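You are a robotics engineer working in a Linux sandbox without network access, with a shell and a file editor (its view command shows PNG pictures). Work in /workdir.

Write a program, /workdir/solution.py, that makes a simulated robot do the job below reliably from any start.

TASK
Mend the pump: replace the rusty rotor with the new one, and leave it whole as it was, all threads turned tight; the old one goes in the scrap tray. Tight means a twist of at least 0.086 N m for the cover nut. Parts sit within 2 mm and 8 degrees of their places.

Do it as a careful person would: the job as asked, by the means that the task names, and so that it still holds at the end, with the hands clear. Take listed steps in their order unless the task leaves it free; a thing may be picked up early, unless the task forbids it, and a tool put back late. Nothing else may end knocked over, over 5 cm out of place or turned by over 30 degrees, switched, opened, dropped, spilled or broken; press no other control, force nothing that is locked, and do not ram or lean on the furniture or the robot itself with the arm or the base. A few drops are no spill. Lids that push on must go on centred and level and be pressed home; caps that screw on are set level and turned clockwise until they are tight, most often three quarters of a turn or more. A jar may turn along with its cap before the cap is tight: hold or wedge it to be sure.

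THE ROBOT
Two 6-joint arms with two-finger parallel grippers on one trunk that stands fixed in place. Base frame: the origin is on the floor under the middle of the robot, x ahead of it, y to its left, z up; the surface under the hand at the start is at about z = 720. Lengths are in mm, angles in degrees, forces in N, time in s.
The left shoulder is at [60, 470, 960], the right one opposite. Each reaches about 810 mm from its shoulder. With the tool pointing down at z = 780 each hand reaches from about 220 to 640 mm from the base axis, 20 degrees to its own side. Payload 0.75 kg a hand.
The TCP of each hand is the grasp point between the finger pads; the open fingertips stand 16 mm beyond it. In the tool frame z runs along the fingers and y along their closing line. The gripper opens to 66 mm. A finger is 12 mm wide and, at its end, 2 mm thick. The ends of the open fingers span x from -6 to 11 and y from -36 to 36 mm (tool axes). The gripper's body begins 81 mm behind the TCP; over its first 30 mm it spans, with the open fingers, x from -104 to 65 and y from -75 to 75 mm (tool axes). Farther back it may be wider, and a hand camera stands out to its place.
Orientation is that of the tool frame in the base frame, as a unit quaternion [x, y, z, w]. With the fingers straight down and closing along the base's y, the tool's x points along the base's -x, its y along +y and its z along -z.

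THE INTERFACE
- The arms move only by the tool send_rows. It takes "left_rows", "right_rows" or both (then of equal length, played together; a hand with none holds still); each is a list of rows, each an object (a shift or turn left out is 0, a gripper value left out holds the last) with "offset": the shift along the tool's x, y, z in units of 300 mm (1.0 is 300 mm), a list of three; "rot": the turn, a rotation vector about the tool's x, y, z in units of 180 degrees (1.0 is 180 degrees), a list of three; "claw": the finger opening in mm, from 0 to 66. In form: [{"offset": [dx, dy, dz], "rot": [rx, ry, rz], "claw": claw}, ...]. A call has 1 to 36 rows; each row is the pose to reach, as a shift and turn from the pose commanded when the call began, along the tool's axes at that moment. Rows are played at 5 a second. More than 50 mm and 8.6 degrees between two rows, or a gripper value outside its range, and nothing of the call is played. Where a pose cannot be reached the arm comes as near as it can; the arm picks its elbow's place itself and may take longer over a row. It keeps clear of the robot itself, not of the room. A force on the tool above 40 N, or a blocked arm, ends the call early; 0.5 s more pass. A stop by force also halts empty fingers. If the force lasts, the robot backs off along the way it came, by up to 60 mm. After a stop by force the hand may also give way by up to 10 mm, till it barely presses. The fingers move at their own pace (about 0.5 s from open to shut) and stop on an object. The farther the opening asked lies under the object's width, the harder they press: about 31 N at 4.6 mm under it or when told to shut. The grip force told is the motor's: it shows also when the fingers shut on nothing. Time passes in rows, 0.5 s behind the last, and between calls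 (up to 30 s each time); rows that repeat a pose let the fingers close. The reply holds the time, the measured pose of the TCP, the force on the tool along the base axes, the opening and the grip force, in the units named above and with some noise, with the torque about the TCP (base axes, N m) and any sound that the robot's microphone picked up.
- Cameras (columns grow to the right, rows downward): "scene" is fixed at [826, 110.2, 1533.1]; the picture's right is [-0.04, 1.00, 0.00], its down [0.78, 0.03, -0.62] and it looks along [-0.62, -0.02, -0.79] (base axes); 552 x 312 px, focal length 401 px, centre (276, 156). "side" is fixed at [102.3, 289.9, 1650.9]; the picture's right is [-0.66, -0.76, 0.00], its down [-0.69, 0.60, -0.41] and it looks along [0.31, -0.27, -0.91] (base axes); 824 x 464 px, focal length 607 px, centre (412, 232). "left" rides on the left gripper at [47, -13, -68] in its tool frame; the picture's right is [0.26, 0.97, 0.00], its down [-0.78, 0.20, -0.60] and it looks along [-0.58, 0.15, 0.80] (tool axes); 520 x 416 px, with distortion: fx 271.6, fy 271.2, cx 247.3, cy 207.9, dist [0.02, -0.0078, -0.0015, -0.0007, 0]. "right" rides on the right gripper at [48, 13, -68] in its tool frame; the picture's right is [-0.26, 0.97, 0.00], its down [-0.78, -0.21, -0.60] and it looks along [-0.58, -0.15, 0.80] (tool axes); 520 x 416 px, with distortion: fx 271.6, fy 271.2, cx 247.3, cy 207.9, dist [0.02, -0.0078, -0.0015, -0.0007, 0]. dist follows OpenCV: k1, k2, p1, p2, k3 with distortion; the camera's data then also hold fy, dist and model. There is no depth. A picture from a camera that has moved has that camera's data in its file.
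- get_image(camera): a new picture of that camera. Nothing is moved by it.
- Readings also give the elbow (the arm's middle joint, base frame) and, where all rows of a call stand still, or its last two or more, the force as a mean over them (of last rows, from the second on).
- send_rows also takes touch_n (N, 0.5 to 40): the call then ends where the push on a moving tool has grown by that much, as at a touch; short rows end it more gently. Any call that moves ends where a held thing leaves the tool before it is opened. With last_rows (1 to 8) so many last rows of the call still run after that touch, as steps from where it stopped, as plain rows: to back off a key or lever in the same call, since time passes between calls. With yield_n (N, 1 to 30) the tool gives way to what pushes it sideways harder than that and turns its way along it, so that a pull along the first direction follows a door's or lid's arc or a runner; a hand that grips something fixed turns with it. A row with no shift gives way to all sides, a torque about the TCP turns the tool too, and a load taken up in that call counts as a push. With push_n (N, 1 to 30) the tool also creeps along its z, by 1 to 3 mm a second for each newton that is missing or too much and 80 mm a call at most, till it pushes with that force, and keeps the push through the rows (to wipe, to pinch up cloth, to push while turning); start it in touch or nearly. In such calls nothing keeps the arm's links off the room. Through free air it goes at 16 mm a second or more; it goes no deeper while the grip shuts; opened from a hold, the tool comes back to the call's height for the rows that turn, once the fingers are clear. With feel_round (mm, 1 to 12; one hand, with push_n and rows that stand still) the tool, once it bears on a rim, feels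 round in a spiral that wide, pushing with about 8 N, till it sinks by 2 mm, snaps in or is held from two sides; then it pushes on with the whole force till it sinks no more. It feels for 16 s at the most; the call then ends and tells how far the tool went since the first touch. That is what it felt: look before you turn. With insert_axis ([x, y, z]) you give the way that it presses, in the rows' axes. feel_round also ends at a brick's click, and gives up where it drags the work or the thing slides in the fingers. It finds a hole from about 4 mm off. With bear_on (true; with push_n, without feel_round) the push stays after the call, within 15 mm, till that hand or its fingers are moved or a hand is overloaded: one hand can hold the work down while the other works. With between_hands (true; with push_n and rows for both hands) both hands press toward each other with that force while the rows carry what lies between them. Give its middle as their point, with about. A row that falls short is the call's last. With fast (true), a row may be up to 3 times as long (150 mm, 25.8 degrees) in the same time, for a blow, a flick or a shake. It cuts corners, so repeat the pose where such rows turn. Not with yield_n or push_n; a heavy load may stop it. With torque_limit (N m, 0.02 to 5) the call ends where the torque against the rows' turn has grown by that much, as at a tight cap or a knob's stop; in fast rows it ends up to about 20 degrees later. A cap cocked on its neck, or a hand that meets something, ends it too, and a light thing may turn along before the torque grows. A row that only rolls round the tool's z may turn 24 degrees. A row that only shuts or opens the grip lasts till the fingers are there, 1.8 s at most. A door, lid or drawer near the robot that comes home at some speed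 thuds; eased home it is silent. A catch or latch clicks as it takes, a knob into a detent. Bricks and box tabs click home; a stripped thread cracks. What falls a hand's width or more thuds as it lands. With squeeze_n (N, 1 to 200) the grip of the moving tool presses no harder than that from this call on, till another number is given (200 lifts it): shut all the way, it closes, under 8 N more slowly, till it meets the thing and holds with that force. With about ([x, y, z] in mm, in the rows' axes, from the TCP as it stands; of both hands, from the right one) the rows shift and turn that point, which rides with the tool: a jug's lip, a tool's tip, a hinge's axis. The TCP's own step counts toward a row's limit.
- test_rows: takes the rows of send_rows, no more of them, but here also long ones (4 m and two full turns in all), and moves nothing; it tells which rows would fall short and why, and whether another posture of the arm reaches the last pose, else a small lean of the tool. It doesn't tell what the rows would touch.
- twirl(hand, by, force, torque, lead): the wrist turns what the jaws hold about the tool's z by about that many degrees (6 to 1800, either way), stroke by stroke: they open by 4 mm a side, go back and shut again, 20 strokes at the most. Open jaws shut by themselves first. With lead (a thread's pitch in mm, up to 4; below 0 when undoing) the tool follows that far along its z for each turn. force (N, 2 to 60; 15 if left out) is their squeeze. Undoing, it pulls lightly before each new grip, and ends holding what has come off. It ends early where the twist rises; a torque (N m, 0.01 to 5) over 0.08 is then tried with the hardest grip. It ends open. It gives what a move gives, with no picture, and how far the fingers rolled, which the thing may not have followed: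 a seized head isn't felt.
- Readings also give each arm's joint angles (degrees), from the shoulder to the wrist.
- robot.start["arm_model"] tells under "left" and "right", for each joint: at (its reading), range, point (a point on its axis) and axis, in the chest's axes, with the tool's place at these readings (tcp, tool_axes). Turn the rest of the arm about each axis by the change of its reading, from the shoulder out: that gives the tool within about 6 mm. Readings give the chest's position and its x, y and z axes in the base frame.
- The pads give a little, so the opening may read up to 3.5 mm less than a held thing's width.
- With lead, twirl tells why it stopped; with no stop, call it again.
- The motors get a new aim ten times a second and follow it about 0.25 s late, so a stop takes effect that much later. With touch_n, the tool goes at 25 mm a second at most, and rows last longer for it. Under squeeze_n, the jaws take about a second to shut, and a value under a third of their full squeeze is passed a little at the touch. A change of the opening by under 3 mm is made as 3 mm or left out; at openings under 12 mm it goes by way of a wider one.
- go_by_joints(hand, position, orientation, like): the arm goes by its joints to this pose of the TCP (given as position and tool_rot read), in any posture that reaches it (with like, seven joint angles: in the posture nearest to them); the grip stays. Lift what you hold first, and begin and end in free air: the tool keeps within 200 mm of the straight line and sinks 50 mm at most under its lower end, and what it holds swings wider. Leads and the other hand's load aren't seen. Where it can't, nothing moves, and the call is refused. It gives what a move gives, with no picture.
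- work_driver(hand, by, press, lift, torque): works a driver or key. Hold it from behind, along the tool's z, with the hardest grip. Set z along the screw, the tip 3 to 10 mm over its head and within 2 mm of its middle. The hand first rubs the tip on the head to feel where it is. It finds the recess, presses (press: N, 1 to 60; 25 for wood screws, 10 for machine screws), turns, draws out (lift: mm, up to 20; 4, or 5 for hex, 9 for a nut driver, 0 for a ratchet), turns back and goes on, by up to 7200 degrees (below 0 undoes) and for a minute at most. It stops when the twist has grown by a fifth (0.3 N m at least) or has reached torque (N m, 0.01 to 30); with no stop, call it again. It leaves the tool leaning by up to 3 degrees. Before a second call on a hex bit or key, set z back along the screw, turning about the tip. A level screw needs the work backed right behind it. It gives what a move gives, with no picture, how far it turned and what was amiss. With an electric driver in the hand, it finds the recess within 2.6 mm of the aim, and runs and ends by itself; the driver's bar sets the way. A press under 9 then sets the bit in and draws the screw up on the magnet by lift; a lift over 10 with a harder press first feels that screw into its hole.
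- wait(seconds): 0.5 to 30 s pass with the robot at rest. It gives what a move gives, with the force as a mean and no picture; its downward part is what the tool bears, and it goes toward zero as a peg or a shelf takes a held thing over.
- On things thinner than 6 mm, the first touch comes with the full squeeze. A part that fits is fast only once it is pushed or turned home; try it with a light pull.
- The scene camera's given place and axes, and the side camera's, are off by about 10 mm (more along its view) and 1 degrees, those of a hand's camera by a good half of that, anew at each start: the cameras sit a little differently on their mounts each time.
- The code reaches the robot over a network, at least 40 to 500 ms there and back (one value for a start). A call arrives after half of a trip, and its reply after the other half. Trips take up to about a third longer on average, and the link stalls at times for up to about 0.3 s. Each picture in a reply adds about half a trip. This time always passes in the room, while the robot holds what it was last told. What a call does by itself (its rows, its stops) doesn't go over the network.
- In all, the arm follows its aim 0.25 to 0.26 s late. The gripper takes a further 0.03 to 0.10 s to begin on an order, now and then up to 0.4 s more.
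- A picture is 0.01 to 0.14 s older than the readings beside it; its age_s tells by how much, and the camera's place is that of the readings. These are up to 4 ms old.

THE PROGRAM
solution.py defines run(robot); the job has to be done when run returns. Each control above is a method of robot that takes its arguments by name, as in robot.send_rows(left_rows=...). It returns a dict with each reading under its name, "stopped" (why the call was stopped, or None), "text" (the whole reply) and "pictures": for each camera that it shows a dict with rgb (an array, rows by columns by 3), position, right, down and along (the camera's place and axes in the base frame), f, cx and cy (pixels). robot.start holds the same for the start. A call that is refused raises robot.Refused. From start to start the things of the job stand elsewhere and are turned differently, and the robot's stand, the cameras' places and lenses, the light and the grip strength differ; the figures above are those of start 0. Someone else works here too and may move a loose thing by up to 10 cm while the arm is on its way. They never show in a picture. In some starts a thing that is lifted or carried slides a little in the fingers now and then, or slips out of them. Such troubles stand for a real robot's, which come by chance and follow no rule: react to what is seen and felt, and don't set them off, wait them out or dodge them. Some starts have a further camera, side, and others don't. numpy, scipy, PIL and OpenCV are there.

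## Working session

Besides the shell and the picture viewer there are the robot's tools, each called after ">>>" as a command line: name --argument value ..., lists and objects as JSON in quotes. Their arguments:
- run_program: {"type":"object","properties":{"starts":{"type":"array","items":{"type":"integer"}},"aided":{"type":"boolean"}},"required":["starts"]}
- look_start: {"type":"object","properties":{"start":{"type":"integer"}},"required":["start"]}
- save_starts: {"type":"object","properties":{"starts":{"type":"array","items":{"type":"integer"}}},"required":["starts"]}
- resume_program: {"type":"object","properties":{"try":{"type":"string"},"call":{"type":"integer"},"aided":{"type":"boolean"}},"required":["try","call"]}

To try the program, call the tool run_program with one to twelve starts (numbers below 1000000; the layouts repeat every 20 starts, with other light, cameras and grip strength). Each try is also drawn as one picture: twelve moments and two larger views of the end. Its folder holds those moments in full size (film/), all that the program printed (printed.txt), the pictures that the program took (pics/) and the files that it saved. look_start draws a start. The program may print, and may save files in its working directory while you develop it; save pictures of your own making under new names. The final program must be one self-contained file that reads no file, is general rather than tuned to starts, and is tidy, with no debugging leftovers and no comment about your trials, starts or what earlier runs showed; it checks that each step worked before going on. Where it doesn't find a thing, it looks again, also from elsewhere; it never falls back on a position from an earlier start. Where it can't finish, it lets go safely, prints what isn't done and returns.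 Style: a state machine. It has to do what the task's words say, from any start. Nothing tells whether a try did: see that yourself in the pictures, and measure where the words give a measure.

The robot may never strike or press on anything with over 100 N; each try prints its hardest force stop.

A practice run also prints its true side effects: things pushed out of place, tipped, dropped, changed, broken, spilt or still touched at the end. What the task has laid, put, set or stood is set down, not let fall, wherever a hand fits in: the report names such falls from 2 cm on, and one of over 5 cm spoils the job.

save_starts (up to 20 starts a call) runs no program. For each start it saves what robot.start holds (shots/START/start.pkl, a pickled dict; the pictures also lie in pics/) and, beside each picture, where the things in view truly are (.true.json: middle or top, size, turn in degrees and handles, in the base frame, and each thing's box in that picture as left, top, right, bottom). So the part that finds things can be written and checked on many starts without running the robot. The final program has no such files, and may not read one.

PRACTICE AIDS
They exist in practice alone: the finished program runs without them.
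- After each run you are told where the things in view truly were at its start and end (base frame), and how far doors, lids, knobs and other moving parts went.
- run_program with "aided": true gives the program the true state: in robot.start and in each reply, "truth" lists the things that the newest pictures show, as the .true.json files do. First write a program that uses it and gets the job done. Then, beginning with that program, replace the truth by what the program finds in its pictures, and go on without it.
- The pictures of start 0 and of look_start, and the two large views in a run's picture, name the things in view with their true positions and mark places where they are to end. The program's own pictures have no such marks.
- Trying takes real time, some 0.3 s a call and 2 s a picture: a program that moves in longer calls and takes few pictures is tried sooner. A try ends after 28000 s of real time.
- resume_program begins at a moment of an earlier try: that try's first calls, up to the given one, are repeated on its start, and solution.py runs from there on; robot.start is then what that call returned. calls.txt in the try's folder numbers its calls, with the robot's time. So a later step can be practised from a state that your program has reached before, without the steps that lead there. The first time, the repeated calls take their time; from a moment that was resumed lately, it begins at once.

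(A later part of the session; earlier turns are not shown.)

```bash
cd /workdir && cat src/d_plan.py src/e_job.py
```

```text
# ---------------------------------------------------------------- the parts and the room on the bench

TRAY_HALF = np.array([70.0, 60.0])
TRAY_RIM = 30.0
TRAY_FLOOR = 4.0
TRAY = [Solid(rectangle(*TRAY_HALF), 0, TRAY_FLOOR),
        *(Solid(rectangle(*np.where(side, 3, TRAY_HALF), side * (TRAY_HALF - 3)), 0, TRAY_RIM)
          for side in np.round(circle(1, corners=4)))]
CELL = 3.0
TABLE = grid(np.arange(-300, 330, CELL), np.arange(-420, 420, CELL), [0]).reshape(-1, int(840 / CELL), 3)


class Part:
    """A loose part: its shape, its seat in the pump, where it is, and how it is gripped.

    The fingertips go down to grip_height on it, with its axis pad mm from the tool's, and read width.
    """

    def __init__(self, name, solids, seat, period, grip_height, pad, width, yaws, tilts):
        self.name, self.solids, self.seat, self.period, self.width = name, solids, seat, period, width
        self.pose, self.seated = seat, True
        self.corners = np.vstack([solid.corners for solid in solids])
        self.grip_height = grip_height
        self.depth = self.corners[:, 2].max() - grip_height
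        self.grasps = [pose([0, 0, grip_height + 5 * abs(np.sin(np.radians(tilt)))], turn_z(yaw) @ turn_y(tilt) @ DOWN)
                       @ pose([-pad, 0, -FINGER_END]) for tilt in tilts for yaw in yaws]


def make_parts():
    """The two nuts, the cover, the rusty rotor and the new one."""
    round_grip = {"pad": 2.3, "yaws": range(0, 360, 15)}
    nuts = [Part("nut", NUT, pose([*stud, COVER_TOP]), 60, 4.0, 0.8, 12.2, range(0, 360, 60), [0]) for stud in STUDS]
    cover = Part("cover", COVER, pose([0, 0, BODY_TOP]), 180, 11, width=27.3, tilts=[0, -10, 10, -20, 20], **round_grip)
    old, new = (Part(name, solids, pose([0, 0, ROTOR_FOOT]), 90, 36, width=13.2,
                     tilts=[0, -10, 10, -20, 20, -30, 30], **round_grip)
                for name, solids in (("rusty rotor", rotor("rust", "outline")), ("new rotor", rotor("any", "all"))))
    new.pose, new.seated = None, False
    return nuts, cover, old, new


def cells(points):
    """The indices of the table's cells under points."""
    index = np.round((points[..., :2] - TABLE[0, 0, :2]) / CELL).astype(int)
    return tuple(np.moveaxis(np.clip(index, 0, np.array(TABLE.shape[:2]) - 1), -1, 0))


def footprint(corners, margin=0.0):
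    outline = cv2.convexHull(np.array(cells(corners)[::-1], np.int32).T)
    mask = cv2.fillConvexPoly(np.zeros(TABLE.shape[:2], np.uint8), outline, 1)
    return cv2.polylines(mask, [outline], True, 1, 2 * int(margin / CELL) + 1) > 0


def depth_within(mask):
    return cv2.distanceTransform(mask.astype(np.uint8), cv2.DIST_L2, 5) * CELL


def height_map(bare, solids):
    """How high things stand on each cell; what is neither bare nor known is taken for a steep heap."""
    heights = np.zeros(bare.shape)
    for solid in solids:
        heights = np.maximum(heights, footprint(solid.corners) * solid.corners[:, 2].max())
    unknown = ~bare & (heights == 0)
    return np.where(unknown, np.minimum(22 + 1.2 * depth_within(unknown), 240), heights)


def hand_points(opening):
    """Points on the fingers and on the underside of the gripper's body, in the tool frame."""
    rings = [finger.corners for length in (8, 16, 28, 40, 55) for finger in fingers(opening, length)]
    body = grid(np.linspace(-104, 65, 7), np.linspace(-75, 75, 6), [-81])
    camera = grid([35, 75], [-40, 0, 40], [-55])
    return np.vstack(rings + finger_bulk(opening)[2:] + [body, camera])


def clearance(heights, points):
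    return (points[:, 2] - heights[cells(points)]).min()


def strain(arm, tool, heights, hand):
    """How ill a pose suits an arm: by lean, stretch and nearness to things; infinite if it can't be."""
    if not (arm.reaches(tool, 6) and arm.reaches(raised(tool, 70), 3)):
        return np.inf
    points = apply(tool, hand)
    if clearance(heights, points) < 1:
        return np.inf
    crowded = np.mean([clearance(heights, points + [*shift, 0]) < 1 for shift in circle(8, corners=6)])
    joints = arm.joints_for(tool)
    return (3 * crowded + tilt_of(tool[:3, :3] @ DOWN) / 10 + max(52 - joints[2], 0) ** 2 / 100
            + max(25 - joints[4], 0) / 5 + abs(joints[5]) / 400)


def best_transfer(arms, part, goals, heights):
    """The easiest way to bring a part to one of the goals, each a pose with a cost.

    Gives its cost, the arm, the grasp and the goal; the cost is infinite if there is no way.
    """
    hand = hand_points(part.width + 14)
    picks = [(strain(arm, part.pose @ grasp, heights, hand), arm, grasp) for arm in arms for grasp in part.grasps]
    best, goals = (np.inf, None, None, None), sorted(goals, key=lambda goal: goal[1])
    for pick_cost, arm, grasp in sorted(picks, key=lambda pick: pick[0]):
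        lean = tilt_of(grasp[:3, :3] @ DOWN) / 10
        for goal, goal_cost in goals:
            if pick_cost + goal_cost + lean + 0.3 >= best[0]:
                break
            cost = pick_cost + goal_cost + strain(arm, goal @ grasp, heights, hand)
            if cost < best[0]:
                best = (cost, arm, grasp, goal)
    return best


def free_spots(part, heights, level=0.0, near=(0, 0)):
    """Poses in which a part has room on the surface at this level, each with a cost."""
    room = depth_within(heights == level)
    places, rim = TABLE[::3, ::3].reshape(-1, 3) + level * UP, hull(part.corners[:, :2])
    spots = []
    for yaw in range(0, 360, 45):
        points = np.c_[np.r_[rim, rim[::4] / 2], np.zeros(len(rim) + len(rim[::4]))] @ turn_z(yaw).T
        gaps = room[cells(places[:, None] + points)].min(1)
        costs = np.where(gaps > 10, 40 / np.clip(gaps, 10, 45) + np.linalg.norm(places[:, :2] - near, axis=1) / 100, np.inf)
        for _ in range(12):
            best = costs.argmin()
            if np.isfinite(costs[best]):
                spots.append((pose(places[best], turn_z(yaw)), costs[best]))
            costs[np.linalg.norm(places - places[best], axis=1) < (20 if level else 45)] = np.inf
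    return spots


# ---------------------------------------------------------------- the job

PITCH = 1.25
TIGHT_READING = 0.16


class Job:
    """The state machine, with the skills that its states use."""

    def __init__(self, robot):
        self.robot = robot
        self.state = "survey"
        self.nuts, self.cover, self.old, self.new = make_parts()
        self.parts = [*self.nuts, self.cover, self.old, self.new]
        self.arms, self.working = [], []
        self.bare, self.tray = None, None

    # What is where

    def scenery(self, without=None):
        """All known solids; the pump's housing and seated cover keep their edges as landmarks."""
        solids = HOUSING + ([] if self.tray is None else [solid.at(self.tray) for solid in TRAY])
        for arm in self.arms:
            if arm.held:
                arm.held.pose = arm.tool @ arm.grip
        for part in self.parts:
            if part is not without and part.pose is not None:
                landmark = part.solids[0] if part is self.cover and part.seated else None
                solids += [solid.at(part.pose, solid is not landmark) for solid in part.solids]
        return solids

    def heights(self, without=None, more=()):
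        return height_map(self.bare, self.scenery(without) + list(more))

    def look(self, arm, search=0):
        """Take a picture with a hand, and set the arm right by the pump if it shows."""
        view = arm.look()
        view.shows_pump = arm.sight_pump(view, self.scenery(), search)
        return view

    def sight(self, part, views, doubt, reaches=(6, 4, 2, 2), axes=np.eye(3)):
        """Fit a part's pose anew; tells whether it is about where it was thought to be."""
        others = [solid.at(inverse(part.pose), True) for solid in self.scenery(part)]
        fit = fit_pose(views, part.solids + others, part.pose, doubt, reaches, axes)
        if fit.score > 0.4 and fit.hits > 25:
            part.pose = fit.pose
            return True
        return False

    def sight_held(self, arm):
        """See how the held part sits in the fingers by now."""
        part = arm.held
        self.check_grip(arm)
        view = self.look(arm)
        part.pose = arm.tool @ arm.grip
        if self.sight(part, [view], [0.7, 0.3, 2.5, 0.5, 4, 1.5], (12, 8, 5, 3, 2, 2), arm.tool[:3, :3]):
            arm.grip = inverse(arm.tool) @ part.pose

    def check_grip(self, arm):
        if arm.opening < arm.held.width - 4:
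            raise Trouble(f"the {arm.held.name} slipped out of the fingers")

    # Moving about

    def park(self, arm):
        self.travel(arm, arm.upright(apply(arm.base, [300, -arm.sign * 400, 1010])), 66, alone=False)
        self.working.remove(arm)

    def travel(self, arm, goal, opening=None, alone=True):
        """Go to a pose in free air over whatever is in the way, with the other arm parked."""
        for other in [other for other in self.working if alone and other is not arm]:
            self.park(other)
        self.working += [arm] * (arm not in self.working)
        start = arm.tool
        marks = [goal]
        if self.bare is not None:
            heights, points = self.heights(arm.held), hand_points(max(arm.opening, opening or 0))
            if arm.held:
                points = np.r_[points, apply(arm.grip, arm.held.corners[::3])]
            change = difference(goal, start)
            if abs(arm.joints_for(goal)[5] - arm.joints[5]) > 20:
                points = np.vstack([points @ turn_z(angle) for angle in range(0, 360, 20)])
            heights = cv2.dilate(heights, np.ones((5, 5)))
            way = [nudged(start, change * share) for share in np.linspace(0, 1, int(norm(change[:3]) / 8) + 2)]
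            lacking = np.array([12 - clearance(heights, apply(mark, points)) for mark in way])
            if lacking.max() > 4:
                level = max(mark[2, 3] + lack for mark, lack in zip(way, lacking) if lack > 0)
                marks = [arm.within_reach(raised(end, level - end[2, 3])) for end in (start, goal)
                         if level > end[2, 3] + 2] + marks
        for mark in marks:
            if norm(difference(mark, arm.tool)[:2]) > 20:
                arm.anchor()
            arm.move(mark, 12 if arm.held else 20, opening if mark is goal else None)
            if arm.held:
                self.check_grip(arm)

    # Picking and placing

    def plan(self, part, goals):
        cost, arm, grasp, goal = best_transfer(self.arms, part, goals, self.heights(part))
        if np.isinf(cost):
            raise Trouble(f"no hand can move the {part.name} from where it is")
        return arm, grasp, goal

    def reach_for(self, arm, part, grasp, doubt):
        """Bring the open fingers down round a part, looking at it on the way."""
        above = part.depth + 8
        self.travel(arm, raised(part.pose @ grasp, above + 20), part.width + 14)
        for height, reaches in ((above, (12, 8, 5, 3, 2, 2)), (0, (6, 4, 2, 2))):
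            if not self.sight(part, [self.look(arm)], doubt, reaches) and not part.seated:
                raise Trouble(f"the {part.name} is no longer where it was")
            arm.move(raised(part.pose @ grasp, height), 3)
        self.sight(part, [self.look(arm)], doubt)

    def grip(self, arm, part, grasp):
        """Shut the fingers on a part; they draw it into their middle."""
        for _ in range(4):
            arm.settle(part.pose @ grasp, 0.8, 1.4)
            arm.jaws(0)
            if abs(arm.opening - part.width) < 1.3:
                grip = inverse(arm.tool) @ part.pose
                arm.held, arm.grip = part, pose([0, -apply(grip, part.grip_height * UP)[1], 0]) @ grip
                return
            arm.jaws(part.width + 12)
            self.sight(part, [self.look(arm)], [0.5, 0.5, 0.5, 0.1, 0.1, 8])
        raise Trouble(f"the fingers missed the {part.name}")

    def take(self, arm, part, grasp):
        """Pick a part up, drawing it straight out if it sits in the pump."""
        self.reach_for(arm, part, grasp, [0.3, 0.3, 0.1, 0.1, 0.1, 0.5] if part.seated else [4, 4, 0.7, 0.5, 0.5, 8])
        self.grip(arm, part, grasp)
        if part.seated:
            part.seated = False
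            if not arm.lift(42 if part is self.cover else 27, 28):
                raise Trouble(f"the {part.name} is stuck")
        else:
            arm.move(raised(arm.tool, 20), 3)
        self.sight_held(arm)

    def let_go(self, arm):
        """Open the fingers and rise clear of the part."""
        part, arm.held = arm.held, None
        arm.relax()
        part.pose = arm.tool @ arm.grip
        arm.jaws(part.width + 14)
        arm.move(raised(arm.tool, part.depth + 15), 4)

    def set_down(self, arm, goal):
        """Stand the held part on the table or in the tray."""
        part = arm.held
        self.travel(arm, raised(goal, 20) @ inverse(arm.grip))
        self.sight_held(arm)
        tool = goal @ inverse(arm.grip)
        arm.move(raised(tool, 3), 3)
        if not arm.lower(raised(tool, -10), across=3) or arm.tool[2, 3] > tool[2, 3] + 5:
            raise Trouble(f"the {part.name} doesn't come to stand at the right height")
        self.check_grip(arm)
        self.let_go(arm)
        part.pose = pose([*part.pose[:2, 3], goal[2, 3]], turn_z(yaw_of(part.pose)))
        if not self.sight(part, [self.look(arm)], [2, 2, 0.7, 0.5, 0.5, 4]):
            raise Trouble(f"the {part.name} didn't stay as it was set down")

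    def insert(self, arm, goal, entry, play, twist):
        """Lower the held part to a pose in the pump; it first meets it entry mm higher up."""
        self.travel(arm, raised(goal, entry + 18) @ inverse(arm.grip))
        self.sight_held(arm)
        arm.move(raised(goal, entry + 6) @ inverse(arm.grip), 2)
        self.sight_held(arm)
        tool = goal @ inverse(arm.grip)
        arm.settle(raised(tool, entry + 2.5), 0.5, 2)
        for radius in (1.0, 1.6, 2.2, 1.6, 2.8, None):
            arm.lower(raised(tool, -4))
            self.check_grip(arm)
            if arm.tool[2, 3] < tool[2, 3] + play:
                return
            if radius:
                arm.wiggle(radius, twist * radius)
        raise Trouble(f"the {arm.held.name} doesn't go into its place")

    # Nuts

    def sight_nut(self, arm, nut, doubt):
        """See how high a nut sits on its stud and how it is turned."""
        nut.pose = pose([*nut.seat[:2, 3], max(nut.pose[2, 3], COVER_TOP)], turn_z(yaw_of(nut.pose)))
        return self.sight(nut, [self.look(arm)], [0.2, 0.2, 0.5, 0.1, 0.1, doubt])

    def wound_up(self, arm, nut, way):
        """The grasp of a nut from which the wrist can turn it farthest: way 1 undoes, -1 tightens."""
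        return max((grasp for grasp in nut.grasps if arm.reaches(nut.pose @ grasp, 2)),
                   key=lambda grasp: arm.roll_left(way, nut.pose @ grasp))

    def regrip(self, arm, nut, way):
        """Let go of a nut, wind the wrist back, and take it by its flats again."""
        arm.held, nut.pose = None, arm.tool @ arm.grip
        arm.relax()
        arm.jaws(nut.width + 12)
        grasp = self.wound_up(arm, nut, way)
        arm.roll(way * (arm.roll_left(way) - arm.roll_left(way, nut.pose @ grasp)))
        self.sight_nut(arm, nut, 1.5)
        self.grip(arm, nut, grasp)

    def unscrew(self, nut):
        """Turn a nut off its stud under a light pull; gives the arm that holds it."""
        arm = self.plan(nut, [(nut.pose, 0)])[0]
        self.travel(arm, raised(nut.pose @ self.wound_up(arm, nut, 1), 28), nut.width + 20)
        view = self.look(arm)
        nut.pose = max((fit_pose([view], NUT, nut.pose @ pose(rotation=turn_z(yaw)), [0.3, 0.3, 0.5, 0.1, 0.1, 5], (3, 2, 2))
                        for yaw in range(-30, 30, 10)), key=lambda fit: fit.score).pose
        grasp = self.wound_up(arm, nut, 1)
        arm.move(raised(nut.pose @ grasp, 14), 4, nut.width + 12)
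        self.sight_nut(arm, nut, 3)
        arm.move(nut.pose @ grasp, 2)
        self.sight_nut(arm, nut, 3)
        self.grip(arm, nut, grasp)
        for stroke in range(14):
            arm.relax(-0.6)
            arm.roll(min(arm.roll_left(1), 300))
            self.check_grip(arm)
            if (stroke >= 7 or nut.pose[2, 3] > COVER_TOP + 7.3) and arm.lift(8, 8):
                nut.seated = False
                self.sight_held(arm)
                return arm
            self.regrip(arm, nut, 1)
        raise Trouble("a nut doesn't come off")

    def screw_down(self, arm, nut):
        """Run the held nut down its stud until the twist reads tight."""
        for _ in range(14):
            arm.relax(1.1 if (arm.tool @ arm.grip)[2, 3] > COVER_TOP + 5 else 0.3)
            while arm.roll_left(-1) > 30:
                pace = 5 if (arm.tool @ arm.grip)[2, 3] < COVER_TOP + 2.5 else 15
                if not arm.roll(-min(arm.roll_left(-1) - 25, 34 * pace), pace, torque_limit=0.08):
                    self.check_grip(arm)
                    arm.relax()
                    if self.tighten(arm):
                        return
            self.regrip(arm, nut, -1)
        raise Trouble("a nut doesn't get tight")

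    def tighten(self, arm):
        """Turn on in small steps; tells whether the twist got to be well over the tight one."""
        twists = [0.0]
        for _ in range(7):
            arm.roll(-3, 3)
            twists.append(arm.reply[arm.name + "_torque"][2])
            if np.mean(twists[-2:]) > TIGHT_READING:
                return True
        return False

    # The states; each gives the next one

    def survey(self):
        start = self.robot.start
        bench = find_pump([View(picture) for picture in start["pictures"].values()], 720)
        self.arms = [Arm(self.robot, name, bench) for name in ("right", "left")]
        self.working, views = list(self.arms), []
        for arm in self.arms:
            side = -arm.sign
            self.travel(arm, arm.within_reach(arm.upright([-15, side * 55, 165])))
            if not arm.sight_fingers():
                raise Trouble(f"the {arm.name} camera doesn't show the fingers")
            if not self.look(arm, 60).shows_pump:
                raise Trouble("the pump isn't where it seemed to be")
            for x, y, z, yaw in ((-10, 50, 150, 80), (-15, 50, 135, 0), (-50, 90, 200, 40), (40, 70, 230, 0),
                                 (-120, 110, 230, 0), (-20, 220, 230, 0)):
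                arm.move(arm.within_reach(arm.upright([x, side * y, z], -side * yaw)))
                views.append(self.look(arm, 10))
        self.map_table(views)
        return "take_nuts_off"

    def take_nuts_off(self):
        for nut in self.nuts[::-1]:
            if nut.seated:
                kept = self.plan(self.cover, free_spots(self.cover, self.heights(self.cover)))[2]
                arm = self.unscrew(nut)
                heights = self.heights(nut, [COVER[0].at(kept)])
                self.set_down(arm, self.best_goal(arm, free_spots(nut, heights, near=nut.seat[:2, 3])))
                return "take_nuts_off"
        return "take_cover_off"

    def best_goal(self, arm, goals):
        heights, hand = self.heights(arm.held), hand_points(arm.held.width + 14)
        costs = [cost + strain(arm, goal @ inverse(arm.grip), heights, hand) for goal, cost in goals]
        if not np.isfinite(costs).any():
            raise Trouble(f"there is no room for the {arm.held.name}")
        return goals[np.argmin(costs)][0]

    def take_cover_off(self):
        arm, grasp, goal = self.plan(self.cover, free_spots(self.cover, self.heights(self.cover)))
        self.take(arm, self.cover, grasp)
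        self.set_down(arm, goal)
        return "scrap_old_rotor"

    def scrap_old_rotor(self):
        self.locate_tray()
        arm, grasp, goal = self.plan(self.old, free_spots(self.old, self.heights(self.old), TRAY_FLOOR, self.tray[:2, 3]))
        self.take(arm, self.old, grasp)
        self.set_down(arm, goal)
        return "fit_new_rotor"

    def fit_new_rotor(self):
        self.locate(self.new)
        arm, grasp, goal = self.plan(self.new, [(self.new.seat @ pose(rotation=turn_z(yaw)), 0) for yaw in range(0, 360, 90)])
        self.travel(arm, raised(goal @ grasp, 40), 66)
        view = self.look(arm)
        ring = max((fit_pose([view], RING, pose([0, ECCENTRICITY, BODY_TOP], turn_z(yaw)), [0.4, 0.4, 0.3, 0.3, 0.3, 6])
                    for yaw in range(-36, 36, 9)), key=lambda fit: fit.score)
        goal = goal @ pose(rotation=turn_z(1.25 * wrap(yaw_of(ring.pose), 72)))
        self.take(arm, self.new, grasp)
        self.insert(arm, goal, 14, 2.5, 2.5)
        self.let_go(arm)
        self.new.pose, self.new.seated = goal, True
        self.look(arm)
        return "put_cover_on"

    def put_cover_on(self):
        cover = self.cover
        self.locate(cover)
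        arm, grasp, goal = self.plan(cover, [(cover.seat, 0)])
        self.travel(arm, raised(goal @ grasp, 45), 66)
        self.look(arm)
        self.take(arm, cover, grasp)
        self.insert(arm, goal, 38, 2.5, 1.0)
        self.let_go(arm)
        cover.pose = goal
        self.sight(cover, [self.look(arm)], [0.5, 0.5, 0.3, 0.2, 0.2, 0.6])
        cover.seated = True
        return "put_nuts_on"

    def put_nuts_on(self):
        for nut in self.nuts[::-1]:
            if not nut.seated:
                self.locate(nut)
                starts = [raised(nut.seat, 7.5) @ pose(rotation=turn_z(yaw)) for yaw in range(0, 360, 10)]
                arm, grasp, _ = self.plan(nut, [(start, 0) for start in starts[::6]])
                self.take(arm, nut, grasp)
                goal = max((start for start in starts if arm.reaches(start @ grasp, 6)),
                           key=lambda start: arm.roll_left(-1, start @ grasp))
                self.insert(arm, goal, 4.5, 2.2, 0)
                nut.seated = True
                self.screw_down(arm, nut)
                self.let_go(arm)
                self.sight_nut(arm, nut, 3)
                return "put_nuts_on"
        return "finish"

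    def finish(self):
        for arm in list(self.working):
            self.park(arm)
        return None

    def step(self):
        self.state = getattr(self, self.state)()

    def run(self):
        while self.state:
            self.step()


def run(robot):
    Job(robot).run()
```

```bash
cd /workdir && cat aid.py dev.py build.py ed.py lg.sh show.py data.py t30.py t31.py
```

```text
def _T(t, dz, dyaw=90): return pose(np.array(t['centre']) - _D.origin - [0, 0, dz], turn_z(t['yaw'] + dyaw))
def _map(self, views):
    self.bare = (TABLE[..., 0] < 165) & (TABLE[..., 0] + _D.origin[0] > 215) & (TABLE[..., 1] < 280) & (TABLE[..., 1] > -320)
    self.bare &= np.linalg.norm(TABLE[..., :2] - _T(_D.known['rotor rest'], 0)[:2, 3], axis=2) > 26
    self.tray = _T(_D.known['scrap tray'], 15); self.new.pose = _T(_D.known['rotor'], 31)
    for c in ('scene', 'side'):
        if c in self.robot.start['pictures']: View(self.robot.get_image(camera=c)['pictures'][c])
def _locate(self, part):
    if part is self.new and 'rotor' in _D.known: part.pose = _T(_D.known['rotor'], 31)
def _tray(self):
    if 'scrap tray' in _D.known: self.tray = _T(_D.known['scrap tray'], 15)
Job.map_table = _map; Job.locate = _locate; Job.locate_tray = _tray

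def experiment(job, robot):
    try: job.run()
    except Trouble as e:
        log("GAVE UP", str(e)); print(job.state, e)
        arm = job.working[-1]; job.look(arm)
        if arm.opening < 8: arm.held = None
        if not arm.held:
            arm.jaws(max(arm.opening, 26)); here = arm.tool[:3, 3]
            for yaw in (0, 90):
                arm.move(arm.within_reach(arm.upright([*here[:2], 170], yaw))); arm.jaws(66); job.look(arm)
        for c in ('scene', 'side'):
            if c in robot.start['pictures']: View(robot.get_image(camera=c)['pictures'][c])

# ================= development wrapper =================
import pickle as _pk, base64 as _b64, time as _time, traceback as _tb, re as _re
np.set_printoptions(precision=2, suppress=True, linewidth=220)
class _D: n = 0; f = None; views = []; t = 0; truth = None; depth = 0; fits = []; known = {}
def log(*a):
    print(f"[{_D.n} {_D.t:.0f}s]" + " " * _D.depth, *[fmt(x) for x in a], file=_D.f, flush=True)
def fmt(x):
    if isinstance(x, np.ndarray) and x.shape == (4, 4):
        z = x[:3, 2] * (1 if x[2, 2] > 0 else -1)
        return f"<{x[0,3]:.1f} {x[1,3]:.1f} {x[2,3]:.1f} yaw {yaw_of(x) if x[2,2]>0 else wrap(yaw_of(x)+180):.0f} lean {np.degrees(np.arcsin(z[0])):.1f} {np.degrees(np.arcsin(z[1])):.1f}{'' if x[2,2]>0 else ' v'}>"
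    if isinstance(x, np.ndarray) and x.ndim > 1: return f"array{x.shape}"
    if isinstance(x, (float, np.floating)): return f"{x:.2f}"
    if isinstance(x, (list, tuple)): return "[" + " ".join(fmt(y) for y in x[:6]) + "]" if not (x and isinstance(x[0], Solid)) else "solids"
    if isinstance(x, View): return f"view{getattr(x,'n','')}"
    if hasattr(x, "name"): return x.name
    if isinstance(x, Fit): return f"Fit({x.hits} {x.score:.2f})"
    return str(x) if isinstance(x, (str, np.ndarray, int, bool, np.bool_, dict, type(None))) else type(x).__name__
class _Proxy:
    def __init__(s, robot): s.r = robot; s.start = robot.start; s.Refused = robot.Refused
    def __getattr__(s, name):
        f = getattr(s.r, name)
        def call(**k):
            try: r = f(**k)
            except s.Refused as e: log("REFUSED", name, str(e)); raise
            _D.n += 1; _D.t = r.get("t", _D.t)
            if name == "get_image":
                r["pictures"][k["camera"]]["n"] = _D.n
                if r.get("truth"):
                    _D.truth = r["truth"]; o = _D.origin; _D.known.update({t['name']: t for t in r['truth']})
                    line = "; ".join(f"{t['name']} {np.array(t['centre'])-o} y{t['yaw']} t{t['tilt']}" for t in r["truth"] if t["name"] in ("rotor", "rusty rotor", "pump cover", "cover nut") or "ring" in t["name"] or "outer" in t["name"])
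                    new = [p for p in line.split("; ") if p not in getattr(_D, "last", "")]
                    if new: log("   TRUTH", "; ".join(new))
                    _D.last = line
            else:
                h = k.get("hand") or ("left" if "left_rows" in k else "right")
                ex = [l for l in r["text"].split("\n") if not l.startswith(("t:", "left_", "right_", "chest", "left joints", "right joints", "stops so far"))]
                if h + "_position" in r: log("   .", name, h, {a: b for a, b in k.items() if not a.endswith("rows") and a not in ("hand", "position", "orientation", "like")} or "", str(r[h + "_position"]), "F", str(r[h + "_contact_force"]), "T", str(r[h + "_torque"]), "w", r[h + "_width"], r[h + "_grasp_force"])
                if ex: log("   SAYS", " | ".join(ex))
            return r
        return call
def _trace(owner, name, extra=None):
    f = getattr(owner, name) if owner else globals()[name]
    def g(*a, **k):
        _D.depth += 1
        try: r = f(*a, **k)
        except Trouble as e: _D.depth -= 1; log(name, *a, "TROUBLE", str(e)); raise
        _D.depth -= 1
        log(name, *a, *[f"{p}={fmt(q)}" for p, q in k.items()], "->", r if not isinstance(r, str) or len(r) < 60 else "", *(extra(*a) if extra else [])); return r
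    g.__name__ = name
    if owner: setattr(owner, name, g)
    else: globals()[name] = g
_vi = View.__init__
def _view_init(s, picture):
    _vi(s, picture); s.n = picture.get("n", 0); s.rec = dict(n=s.n, pic={k: v for k, v in picture.items() if k != "rgb"}, png=cv2.imencode(".png", picture["rgb"])[1], d=s.__dict__); _D.views.append(s.rec)
    for old in _D.views[:-12]: _pack(old)
def _pack(rec):
    if "d" in rec:
        d = rec.pop("d"); rec.update({k: d[k] for k in ("camera", "tool", "lens", "opening") if k in d}); rec["free"] = np.packbits(d["maps"]["free"] > 0.5)
View.__init__ = _view_init
_fi = Fit.__init__
def _fit_init(s, shots, prior, cov, reaches, guess=None):
    _fi(s, shots, prior, cov, reaches, guess)
    if len(prior) > 6: log("   fit", [v for v, _, _ in shots], s.hits, s.score, "" if len(prior) < 15 or len(shots) > 1 else difference(shots[0][2](s.values) @ pose([0, 0, 95]), shots[0][2](prior) @ pose([0, 0, 95])))
    for view, camera_of, X, px, nn in s.matches: view.rec.setdefault("fits", []).append((view.project(X, camera_of(s.values)).astype(np.float32), px.astype(np.float32), s.score))
Fit.__init__ = _fit_init
for _n in ("move", "correct", "settle", "lower", "relax", "roll", "lift", "wiggle"):
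    if hasattr(Arm, _n): _trace(Arm, _n, lambda s, *a: ["at", s.tool, "press", s.pressing()])
_pl = Arm._play
_D.moves = []
def _play(s, changes, opening=None, **o):
    before = s.joints.copy(); r = _pl(s, changes, opening, **o)
    _D.moves.append(dict(n=_D.n, arm=s.name, before=before, q=s.joints.copy(), cmd=s._backward(s.command), known=s.command_known, J=s._slopes(s.joints), F=s.reply[s.name + "_contact_force"], T=s.reply[s.name + "_torque"], held=s.held.name if s.held else None, w=s.opening, rows=len(changes)))
    return r
Arm._play = _play
_fp = fit_pose
def fit_pose(views, solids, place, *a, **k):
    f = _fp(views, solids, place, *a, **k); log("   posefit", views, f.hits, f.score, f.pose, f.values); return f
for _n in [n for n in list(globals()) if n.startswith(("find_", "best_"))]: _trace(None, _n)
for _n, _f in list(vars(Job).items()):
    if callable(_f) and not _n.startswith("_") and _n not in ("run", "step") + tuple(("scenery", "heights", "look", "check_grip", "wound_up")): _trace(Job, _n)
class _Pk(_pk.Pickler):
    def persistent_id(s, o):
        if isinstance(o, _Proxy): return ("robot",)
        if isinstance(o, type) and o.__name__ in globals() and globals()[o.__name__] is o and o is not Rotation: return ("class", o.__name__)
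        if isinstance(o, View): return ("view", {k: v for k, v in o.__dict__.items() if k not in ("maps", "rec")}, o.rec["pic"], o.rec["png"], np.packbits(o.maps["free"] > 0.5))
class _Up(_pk.Unpickler):
    def persistent_load(s, i):
        if i[0] == "robot": return _D.robot
        if i[0] == "class": return globals()[i[1]]
        v = View(dict(i[2], rgb=cv2.imdecode(i[3], 1))); v.__dict__.update(i[1]); v.maps["free"] = np.unpackbits(i[4]).reshape(v.maps["free"].shape).astype(np.float32); return v
def checkpoint(job, label):
    log("=== STATE", label)
    with open(f"state_{_D.n}.pkl", "wb") as f: _Pk(f).dump((job, _D.origin))
if hasattr(Job, "step"):
    _step = Job.step
    def _step2(s): checkpoint(s, fmt(s.state)); return _step(s)
    Job.step = _step2
def run(robot):
    import io
    _D.f = open("log.txt", "w"); _D.robot = proxy = _Proxy(robot); t0 = _time.time(); c0 = _time.process_time()
    _D.origin = next((np.array(t["centre"]) - [0, 0, 66] for t in robot.start.get("truth") or [] if t["name"] == "pump cover"), np.zeros(3))
    _D.known.update({t['name']: t for t in robot.start.get('truth') or []})
    try:
        if _RESUME:
            _D.n = _RESUME[0]; job, _D.origin = _Up(io.BytesIO(_b64.b64decode(_RESUME[1]))).load()
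            fresh = Job(proxy)
            for a, b in zip(job.parts, fresh.parts): a.__dict__.update({k: v for k, v in b.__dict__.items() if k in ("solids", "grasps", "corners", "depth", "width") or k not in a.__dict__})
            for k, v in fresh.__dict__.items(): job.__dict__.setdefault(k, v)
        else: job = Job(proxy)
        if "experiment" in globals(): experiment(job, proxy)
        else: job.run()
    except Exception: log("CRASH", _tb.format_exc()); print(_tb.format_exc()[-150:])
    finally:
        log("END real", _time.time() - t0, "cpu", _time.process_time() - c0)
        for rec in _D.views: _pack(rec)
        _pk.dump(_D.views, open("views.pkl", "wb")); _pk.dump(_D.moves, open("moves.pkl", "wb"))
import sys,glob,base64,argparse
a=argparse.ArgumentParser(); a.add_argument('--final',action='store_true'); a.add_argument('--resume',nargs=2); a.add_argument('--exp'); a=a.parse_args()
s=''.join(open(f).read() for f in sorted(glob.glob('src/*.py')))
open('sol.py','w').write(s)
if not a.final:
    s+='\n_RESUME='+(repr((int(a.resume[1]),base64.b64encode(open(f'runs/{a.resume[0]}/state_{a.resume[1]}.pkl','rb').read()))) if a.resume else 'None')+'\n'+open('dev.py').read()
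    if a.exp: s+=open(a.exp).read()
open('solution.py','w').write(s); exec(compile(s,'solution.py','exec'),{'__name__':'x'})
def sub(f,*pairs):
    s=open(f).read()
    for a,b in pairs:
        assert s.count(a)==1,(f,a,s.count(a))
        s=s.replace(a,b)
    open(f,'w').write(s)
def put(f,name,new):
    """replace the def/class of that name (any indent) by new text"""
    import re
    s=open(f).read(); m=list(re.finditer(r'^( *)(def|class) '+name+r'\b',s,re.M)); assert len(m)==1,(name,len(m)); m=m[0]
    e=re.compile(r'\n+(?= {0,%d}\S)'%len(m[1])).search(s,m.end()); end=e.start() if e else len(s.rstrip())
    open(f,'w').write(s[:m.start()]+new.strip('\n')+s[end:] if new else s[:m.start()]+s[e.end() if e else len(s):])
#!/bin/bash
# lg.sh RUN [from] [to] [extra grep -v pattern]: compact log
awk -v a=${2:-0} -v b=${3:-99999} '{n=substr($1,2)+0} /^\[/{p=(n>=a&&n<=b)} p' runs/$1/log.txt | grep -v -E "${4:-XXXX}" | sed -E -e 's/ lean -?0.0 -?0.0//g' -e 's/  +/ /g' -e 's/\[ /[/g' -e 's/send_rows //' -e 's/-> (None|True) //' -e 's/ Job//' | cut -c1-${W:-200}
"""show.py RUN n1 n2 ... [-s scale] [-c cols] [-r crop] [-n nofits] : views by call number, with fit overlays"""
import pickle,cv2,numpy as np,sys
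from mont import mont
def recs(run): return {r['n']:r for r in pickle.load(open(f'runs/{run}/views.pkl','rb'))}
def load(r):
    from sol import View
    v=View(dict(r['pic'],rgb=cv2.imdecode(r['png'],1))); v.n=r['n']; v.rgb=cv2.imdecode(r['png'],1)
    for k in('camera','tool','lens','opening'):
        if k in r: setattr(v,k,r[k])
    v.maps['free']=np.unpackbits(r['free']).reshape(v.maps['free'].shape).astype(np.float32); return v
def dots(im,uv,k,col,off=(0,0)):
    for u in np.clip(uv,-2000,2000): cv2.circle(im,tuple(np.round(((u-off+.5)*k-.5)*16).astype(int)),14,col,-1,cv2.LINE_AA,4)
def img(r,k=1,crop=None,fits=True):
    im=cv2.imdecode(r['png'],1)[:,:,::-1]; crop=crop or [0,0,im.shape[1],im.shape[0]]
    im=cv2.resize(im[crop[1]:crop[3],crop[0]:crop[2]],None,fx=k,fy=k,interpolation=cv2.INTER_CUBIC if k>=1 else cv2.INTER_AREA)
    if fits:
        for uv,px,sc in r.get('fits',[]):
            g=np.linalg.norm(uv-px,axis=1)<1.2; dots(im,uv[g],k,(0,255,0),crop[:2]); dots(im,uv[~g],k,(0,0,255),crop[:2])
    cv2.putText(im,str(r['n']),(3,14),0,0.5,(0,255,255),1); return im
if __name__=='__main__':
    import argparse
    a=argparse.ArgumentParser(); a.add_argument('run'); a.add_argument('ns',nargs='*'); a.add_argument('-c',type=int,default=3); a.add_argument('-s',type=float,default=1); a.add_argument('-r'); a.add_argument('-n',action='store_true'); a=a.parse_args()
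    R=recs(a.run); ns=[]
    for n in a.ns: ns+=[m for m in R if int(n.split(':')[0])<=m<=int(n.split(':')[-1])]
    if not ns: print(list(R))
    else: mont([img(R[n],a.s,[int(x) for x in a.r.split(',')] if a.r else None,not a.n) for n in ns],cols=min(a.c,len(ns)))
import re,numpy as np
from show import recs,load
from util import truth
from sol import *
np.set_printoptions(precision=2,suppress=True,linewidth=200)
def things(run):
    T=truth(int(run.split('start')[1])%20); T=T if isinstance(T,list) else [x for v in T.values() for x in (v if isinstance(v,list) else [v])]
    K={t['name']:t for t in T if 'centre' in t}; o=np.array(K['pump cover']['centre'])-[0,0,66]
    return {n:pose([*(np.array(t['centre'])-o)[:2],0],turn_z(t['yaw']+90)) for n,t in K.items()}
def survey(run):
    R=recs(run); V=[load(R[n]) for n in R if 0<n<=46 and 'tool' in R[n]]
    return V
RUNS=['014_start0','014_start4','014_start12','014_start19']+[f'017_start{s}' for s in(21,22,23,25,26,27,28,30,31,32,33)]
from data import *
from mont import mont
def plainness(view):
    smooth=cv2.medianBlur(np.clip(view.maps['light'],0,255).astype(np.uint8),7).astype(np.float32)
    slope=cv2.morphologyEx(smooth,cv2.MORPH_GRADIENT,np.ones((5,5)))/(smooth+20)
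    tint=cv2.blur(view.maps['value']-view.maps['light'],(3,3))/(smooth+20)
    return ((slope<0.11)&(tint<0.1)&(smooth>75)).astype(np.float32)
ims=[]
for run in RUNS[:12]:
    K=things(run); V=survey(run); plain=seen=1e-20
    solids=HOUSING+[s.at(pose([0,0,54])) for s in COVER[:2]]+[s.at(K['scrap tray']) for s in TRAY]+[s.at(K['rotor']) for s in rotor('any','all')[:3]]
    for v in V:
        for s in solids: v.blank(s.corners,3)
        px=v.project(TABLE); w=v.shows(px)/np.linalg.norm(TABLE-v.camera[:3,3],axis=2)**2
        plain=plain+w*v.sample(plainness(v),px); seen=seen+w
    f=np.where(seen>1e-15,plain/seen,0); m=(f>0.65)
    for s in solids: m|=footprint(s.corners,9)
    m=depth_within(m)>9; n,lab=cv2.connectedComponents(m.astype(np.uint8)); m=depth_within(lab!=lab[cells(np.zeros(3))])<=9
    im=np.dstack([f*255*(~m*.5+.5*~m),f*200+55*m,f*255*~m+100*(seen<1e-15)]).astype(np.uint8)
    for k,r in(('kitchen roll',56),('rotor rest',24),('rotor',18)):
        if k in K: cv2.circle(im,[int(c) for c in cells(K[k][:3,3])][::-1],r//3,(0,0,255))
    ims.append(im[::-1,::-1].copy())
mont(ims,cols=4)
from data import *
import time,sys
from multiprocessing import Pool
ROT=rotor('any','all'); TR=[Solid(rectangle(70,60),0,30,'red',step=4)]
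def go(run):
    cv2.setNumThreads(1)
    K=things(run); V=survey(run); out=run[4:]
    for name,S,per,st,lev in(('rotor',ROT,90,15,1),('scrap tray',TR,180,10,1)):
        t=time.time(); P=TABLE.reshape(-1,3); P=P[(np.linalg.norm(P,axis=1)<330)&(np.abs(P[:,0])<190)]
        C=likely_poses(V,S,[pose(rotation=turn_z(y)) for y in range(0,per,st)],P,30); t=time.time()-t
        F=[]
        for c in C:
            if all(norm(c[:3,3]-f.pose[:3,3])>10 for f in F) and len(F)<4: F.append(fit_pose(V,S+[s.at(inverse(c),True) for s in HOUSING],c,[4,4,.7,.5,.5,8],(8,5,3,2,2)))
        out+=f" | {name} {t:.0f}s "+' '.join(f"({norm((f.pose-K[name])[:2,3]):.1f}mm {wrap(yaw_of(f.pose)-yaw_of(K[name]),per):.0f} {f.score:.2f}/{f.hits})" if i==0 else f"{f.score:.2f}" for i,f in enumerate(F))
    return out
for o in Pool(2).imap(go,RUNS): print(o)
```

```bash
cd /workdir && ls runs | tr '\n' ' '; python show.py 017_start27; python show.py 017_start27 1:46 -s 0.6 -c 5 -n; cat util.py mont.py
```

```text
002_start0 003_start0 004_start1 004_start14 004_start3 004_start9 005_start3 005_start9 006_start3 007_start1 008_start1 009_start1 010_start1 011_start1 012_start1 013_start1 014_start0 014_start12 014_start19 014_start4 015_start0 016_start0 017_start21 017_start22 017_start23 017_start25 017_start26 017_start27 017_start28 017_start29 017_start30 017_start31 017_start32 017_start33 018_start21 [0, 6, 8, 10, 11, 13, 15, 17, 19, 21, 23, 27, 29, 31, 32, 34, 36, 38, 40, 42, 44, 45, 46, 50, 52, 54, 65, 74, 83, 92, 101, 109, 117, 124, 129, 139, 144, 146, 148, 155, 164, 174, 183, 192, 201, 210, 217, 222, 232, 235, 237, 239, 251, 255, 274, 277, 279, 281, 290, 294, 303, 305, 307, 309, 311, 320, 324, 326, 342, 345, 348, 349, 353, 356, 357, 358]
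import pickle,json,glob,numpy as np
def truth(s):
    T={}
    for f in sorted(glob.glob(f'shots/{s}/pics/*.true.json')):
        for t in json.load(open(f))['things']:
            k=(t['name'],tuple(t.get('centre',t.get('top'))))
            T[k]=t
    return list(T.values())
def start(s): return pickle.load(open(f'shots/{s}/start.pkl','rb'))
import sys,cv2,numpy as np,os
def mont(files,out='v/m.png',cols=3,scale=1.0,crop=None):
    ims=[]
    for f in files:
        im=cv2.imread(f) if isinstance(f,str) else f
        if crop: im=im[crop[1]:crop[3],crop[0]:crop[2]]
        if ims: im=cv2.resize(im,(ims[0].shape[1],ims[0].shape[0]),interpolation=cv2.INTER_CUBIC if scale>=1 else cv2.INTER_AREA)
        else: im=cv2.resize(im,None,fx=scale,fy=scale,interpolation=cv2.INTER_CUBIC if scale>=1 else cv2.INTER_AREA)
        if isinstance(f,str): cv2.putText(im,os.path.basename(f)[:-4],(3,14),0,0.5,(0,255,255),1)
        ims.append(im)
    while len(ims)%cols: ims.append(np.zeros_like(ims[0]))
    cv2.imwrite(out,np.vstack([np.hstack(ims[i:i+cols]) for i in range(0,len(ims),cols)]))
if __name__=='__main__':
    import argparse
    a=argparse.ArgumentParser(); a.add_argument('f',nargs='+'); a.add_argument('-c',type=int,default=3); a.add_argument('-s',type=float,default=1); a.add_argument('-r',default=None); a.add_argument('-o',default='v/m.png')
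    a=a.parse_args(); mont(a.f,a.o,min(a.c,len(a.f)),a.s,[int(x) for x in a.r.split(',')] if a.r else None)
```

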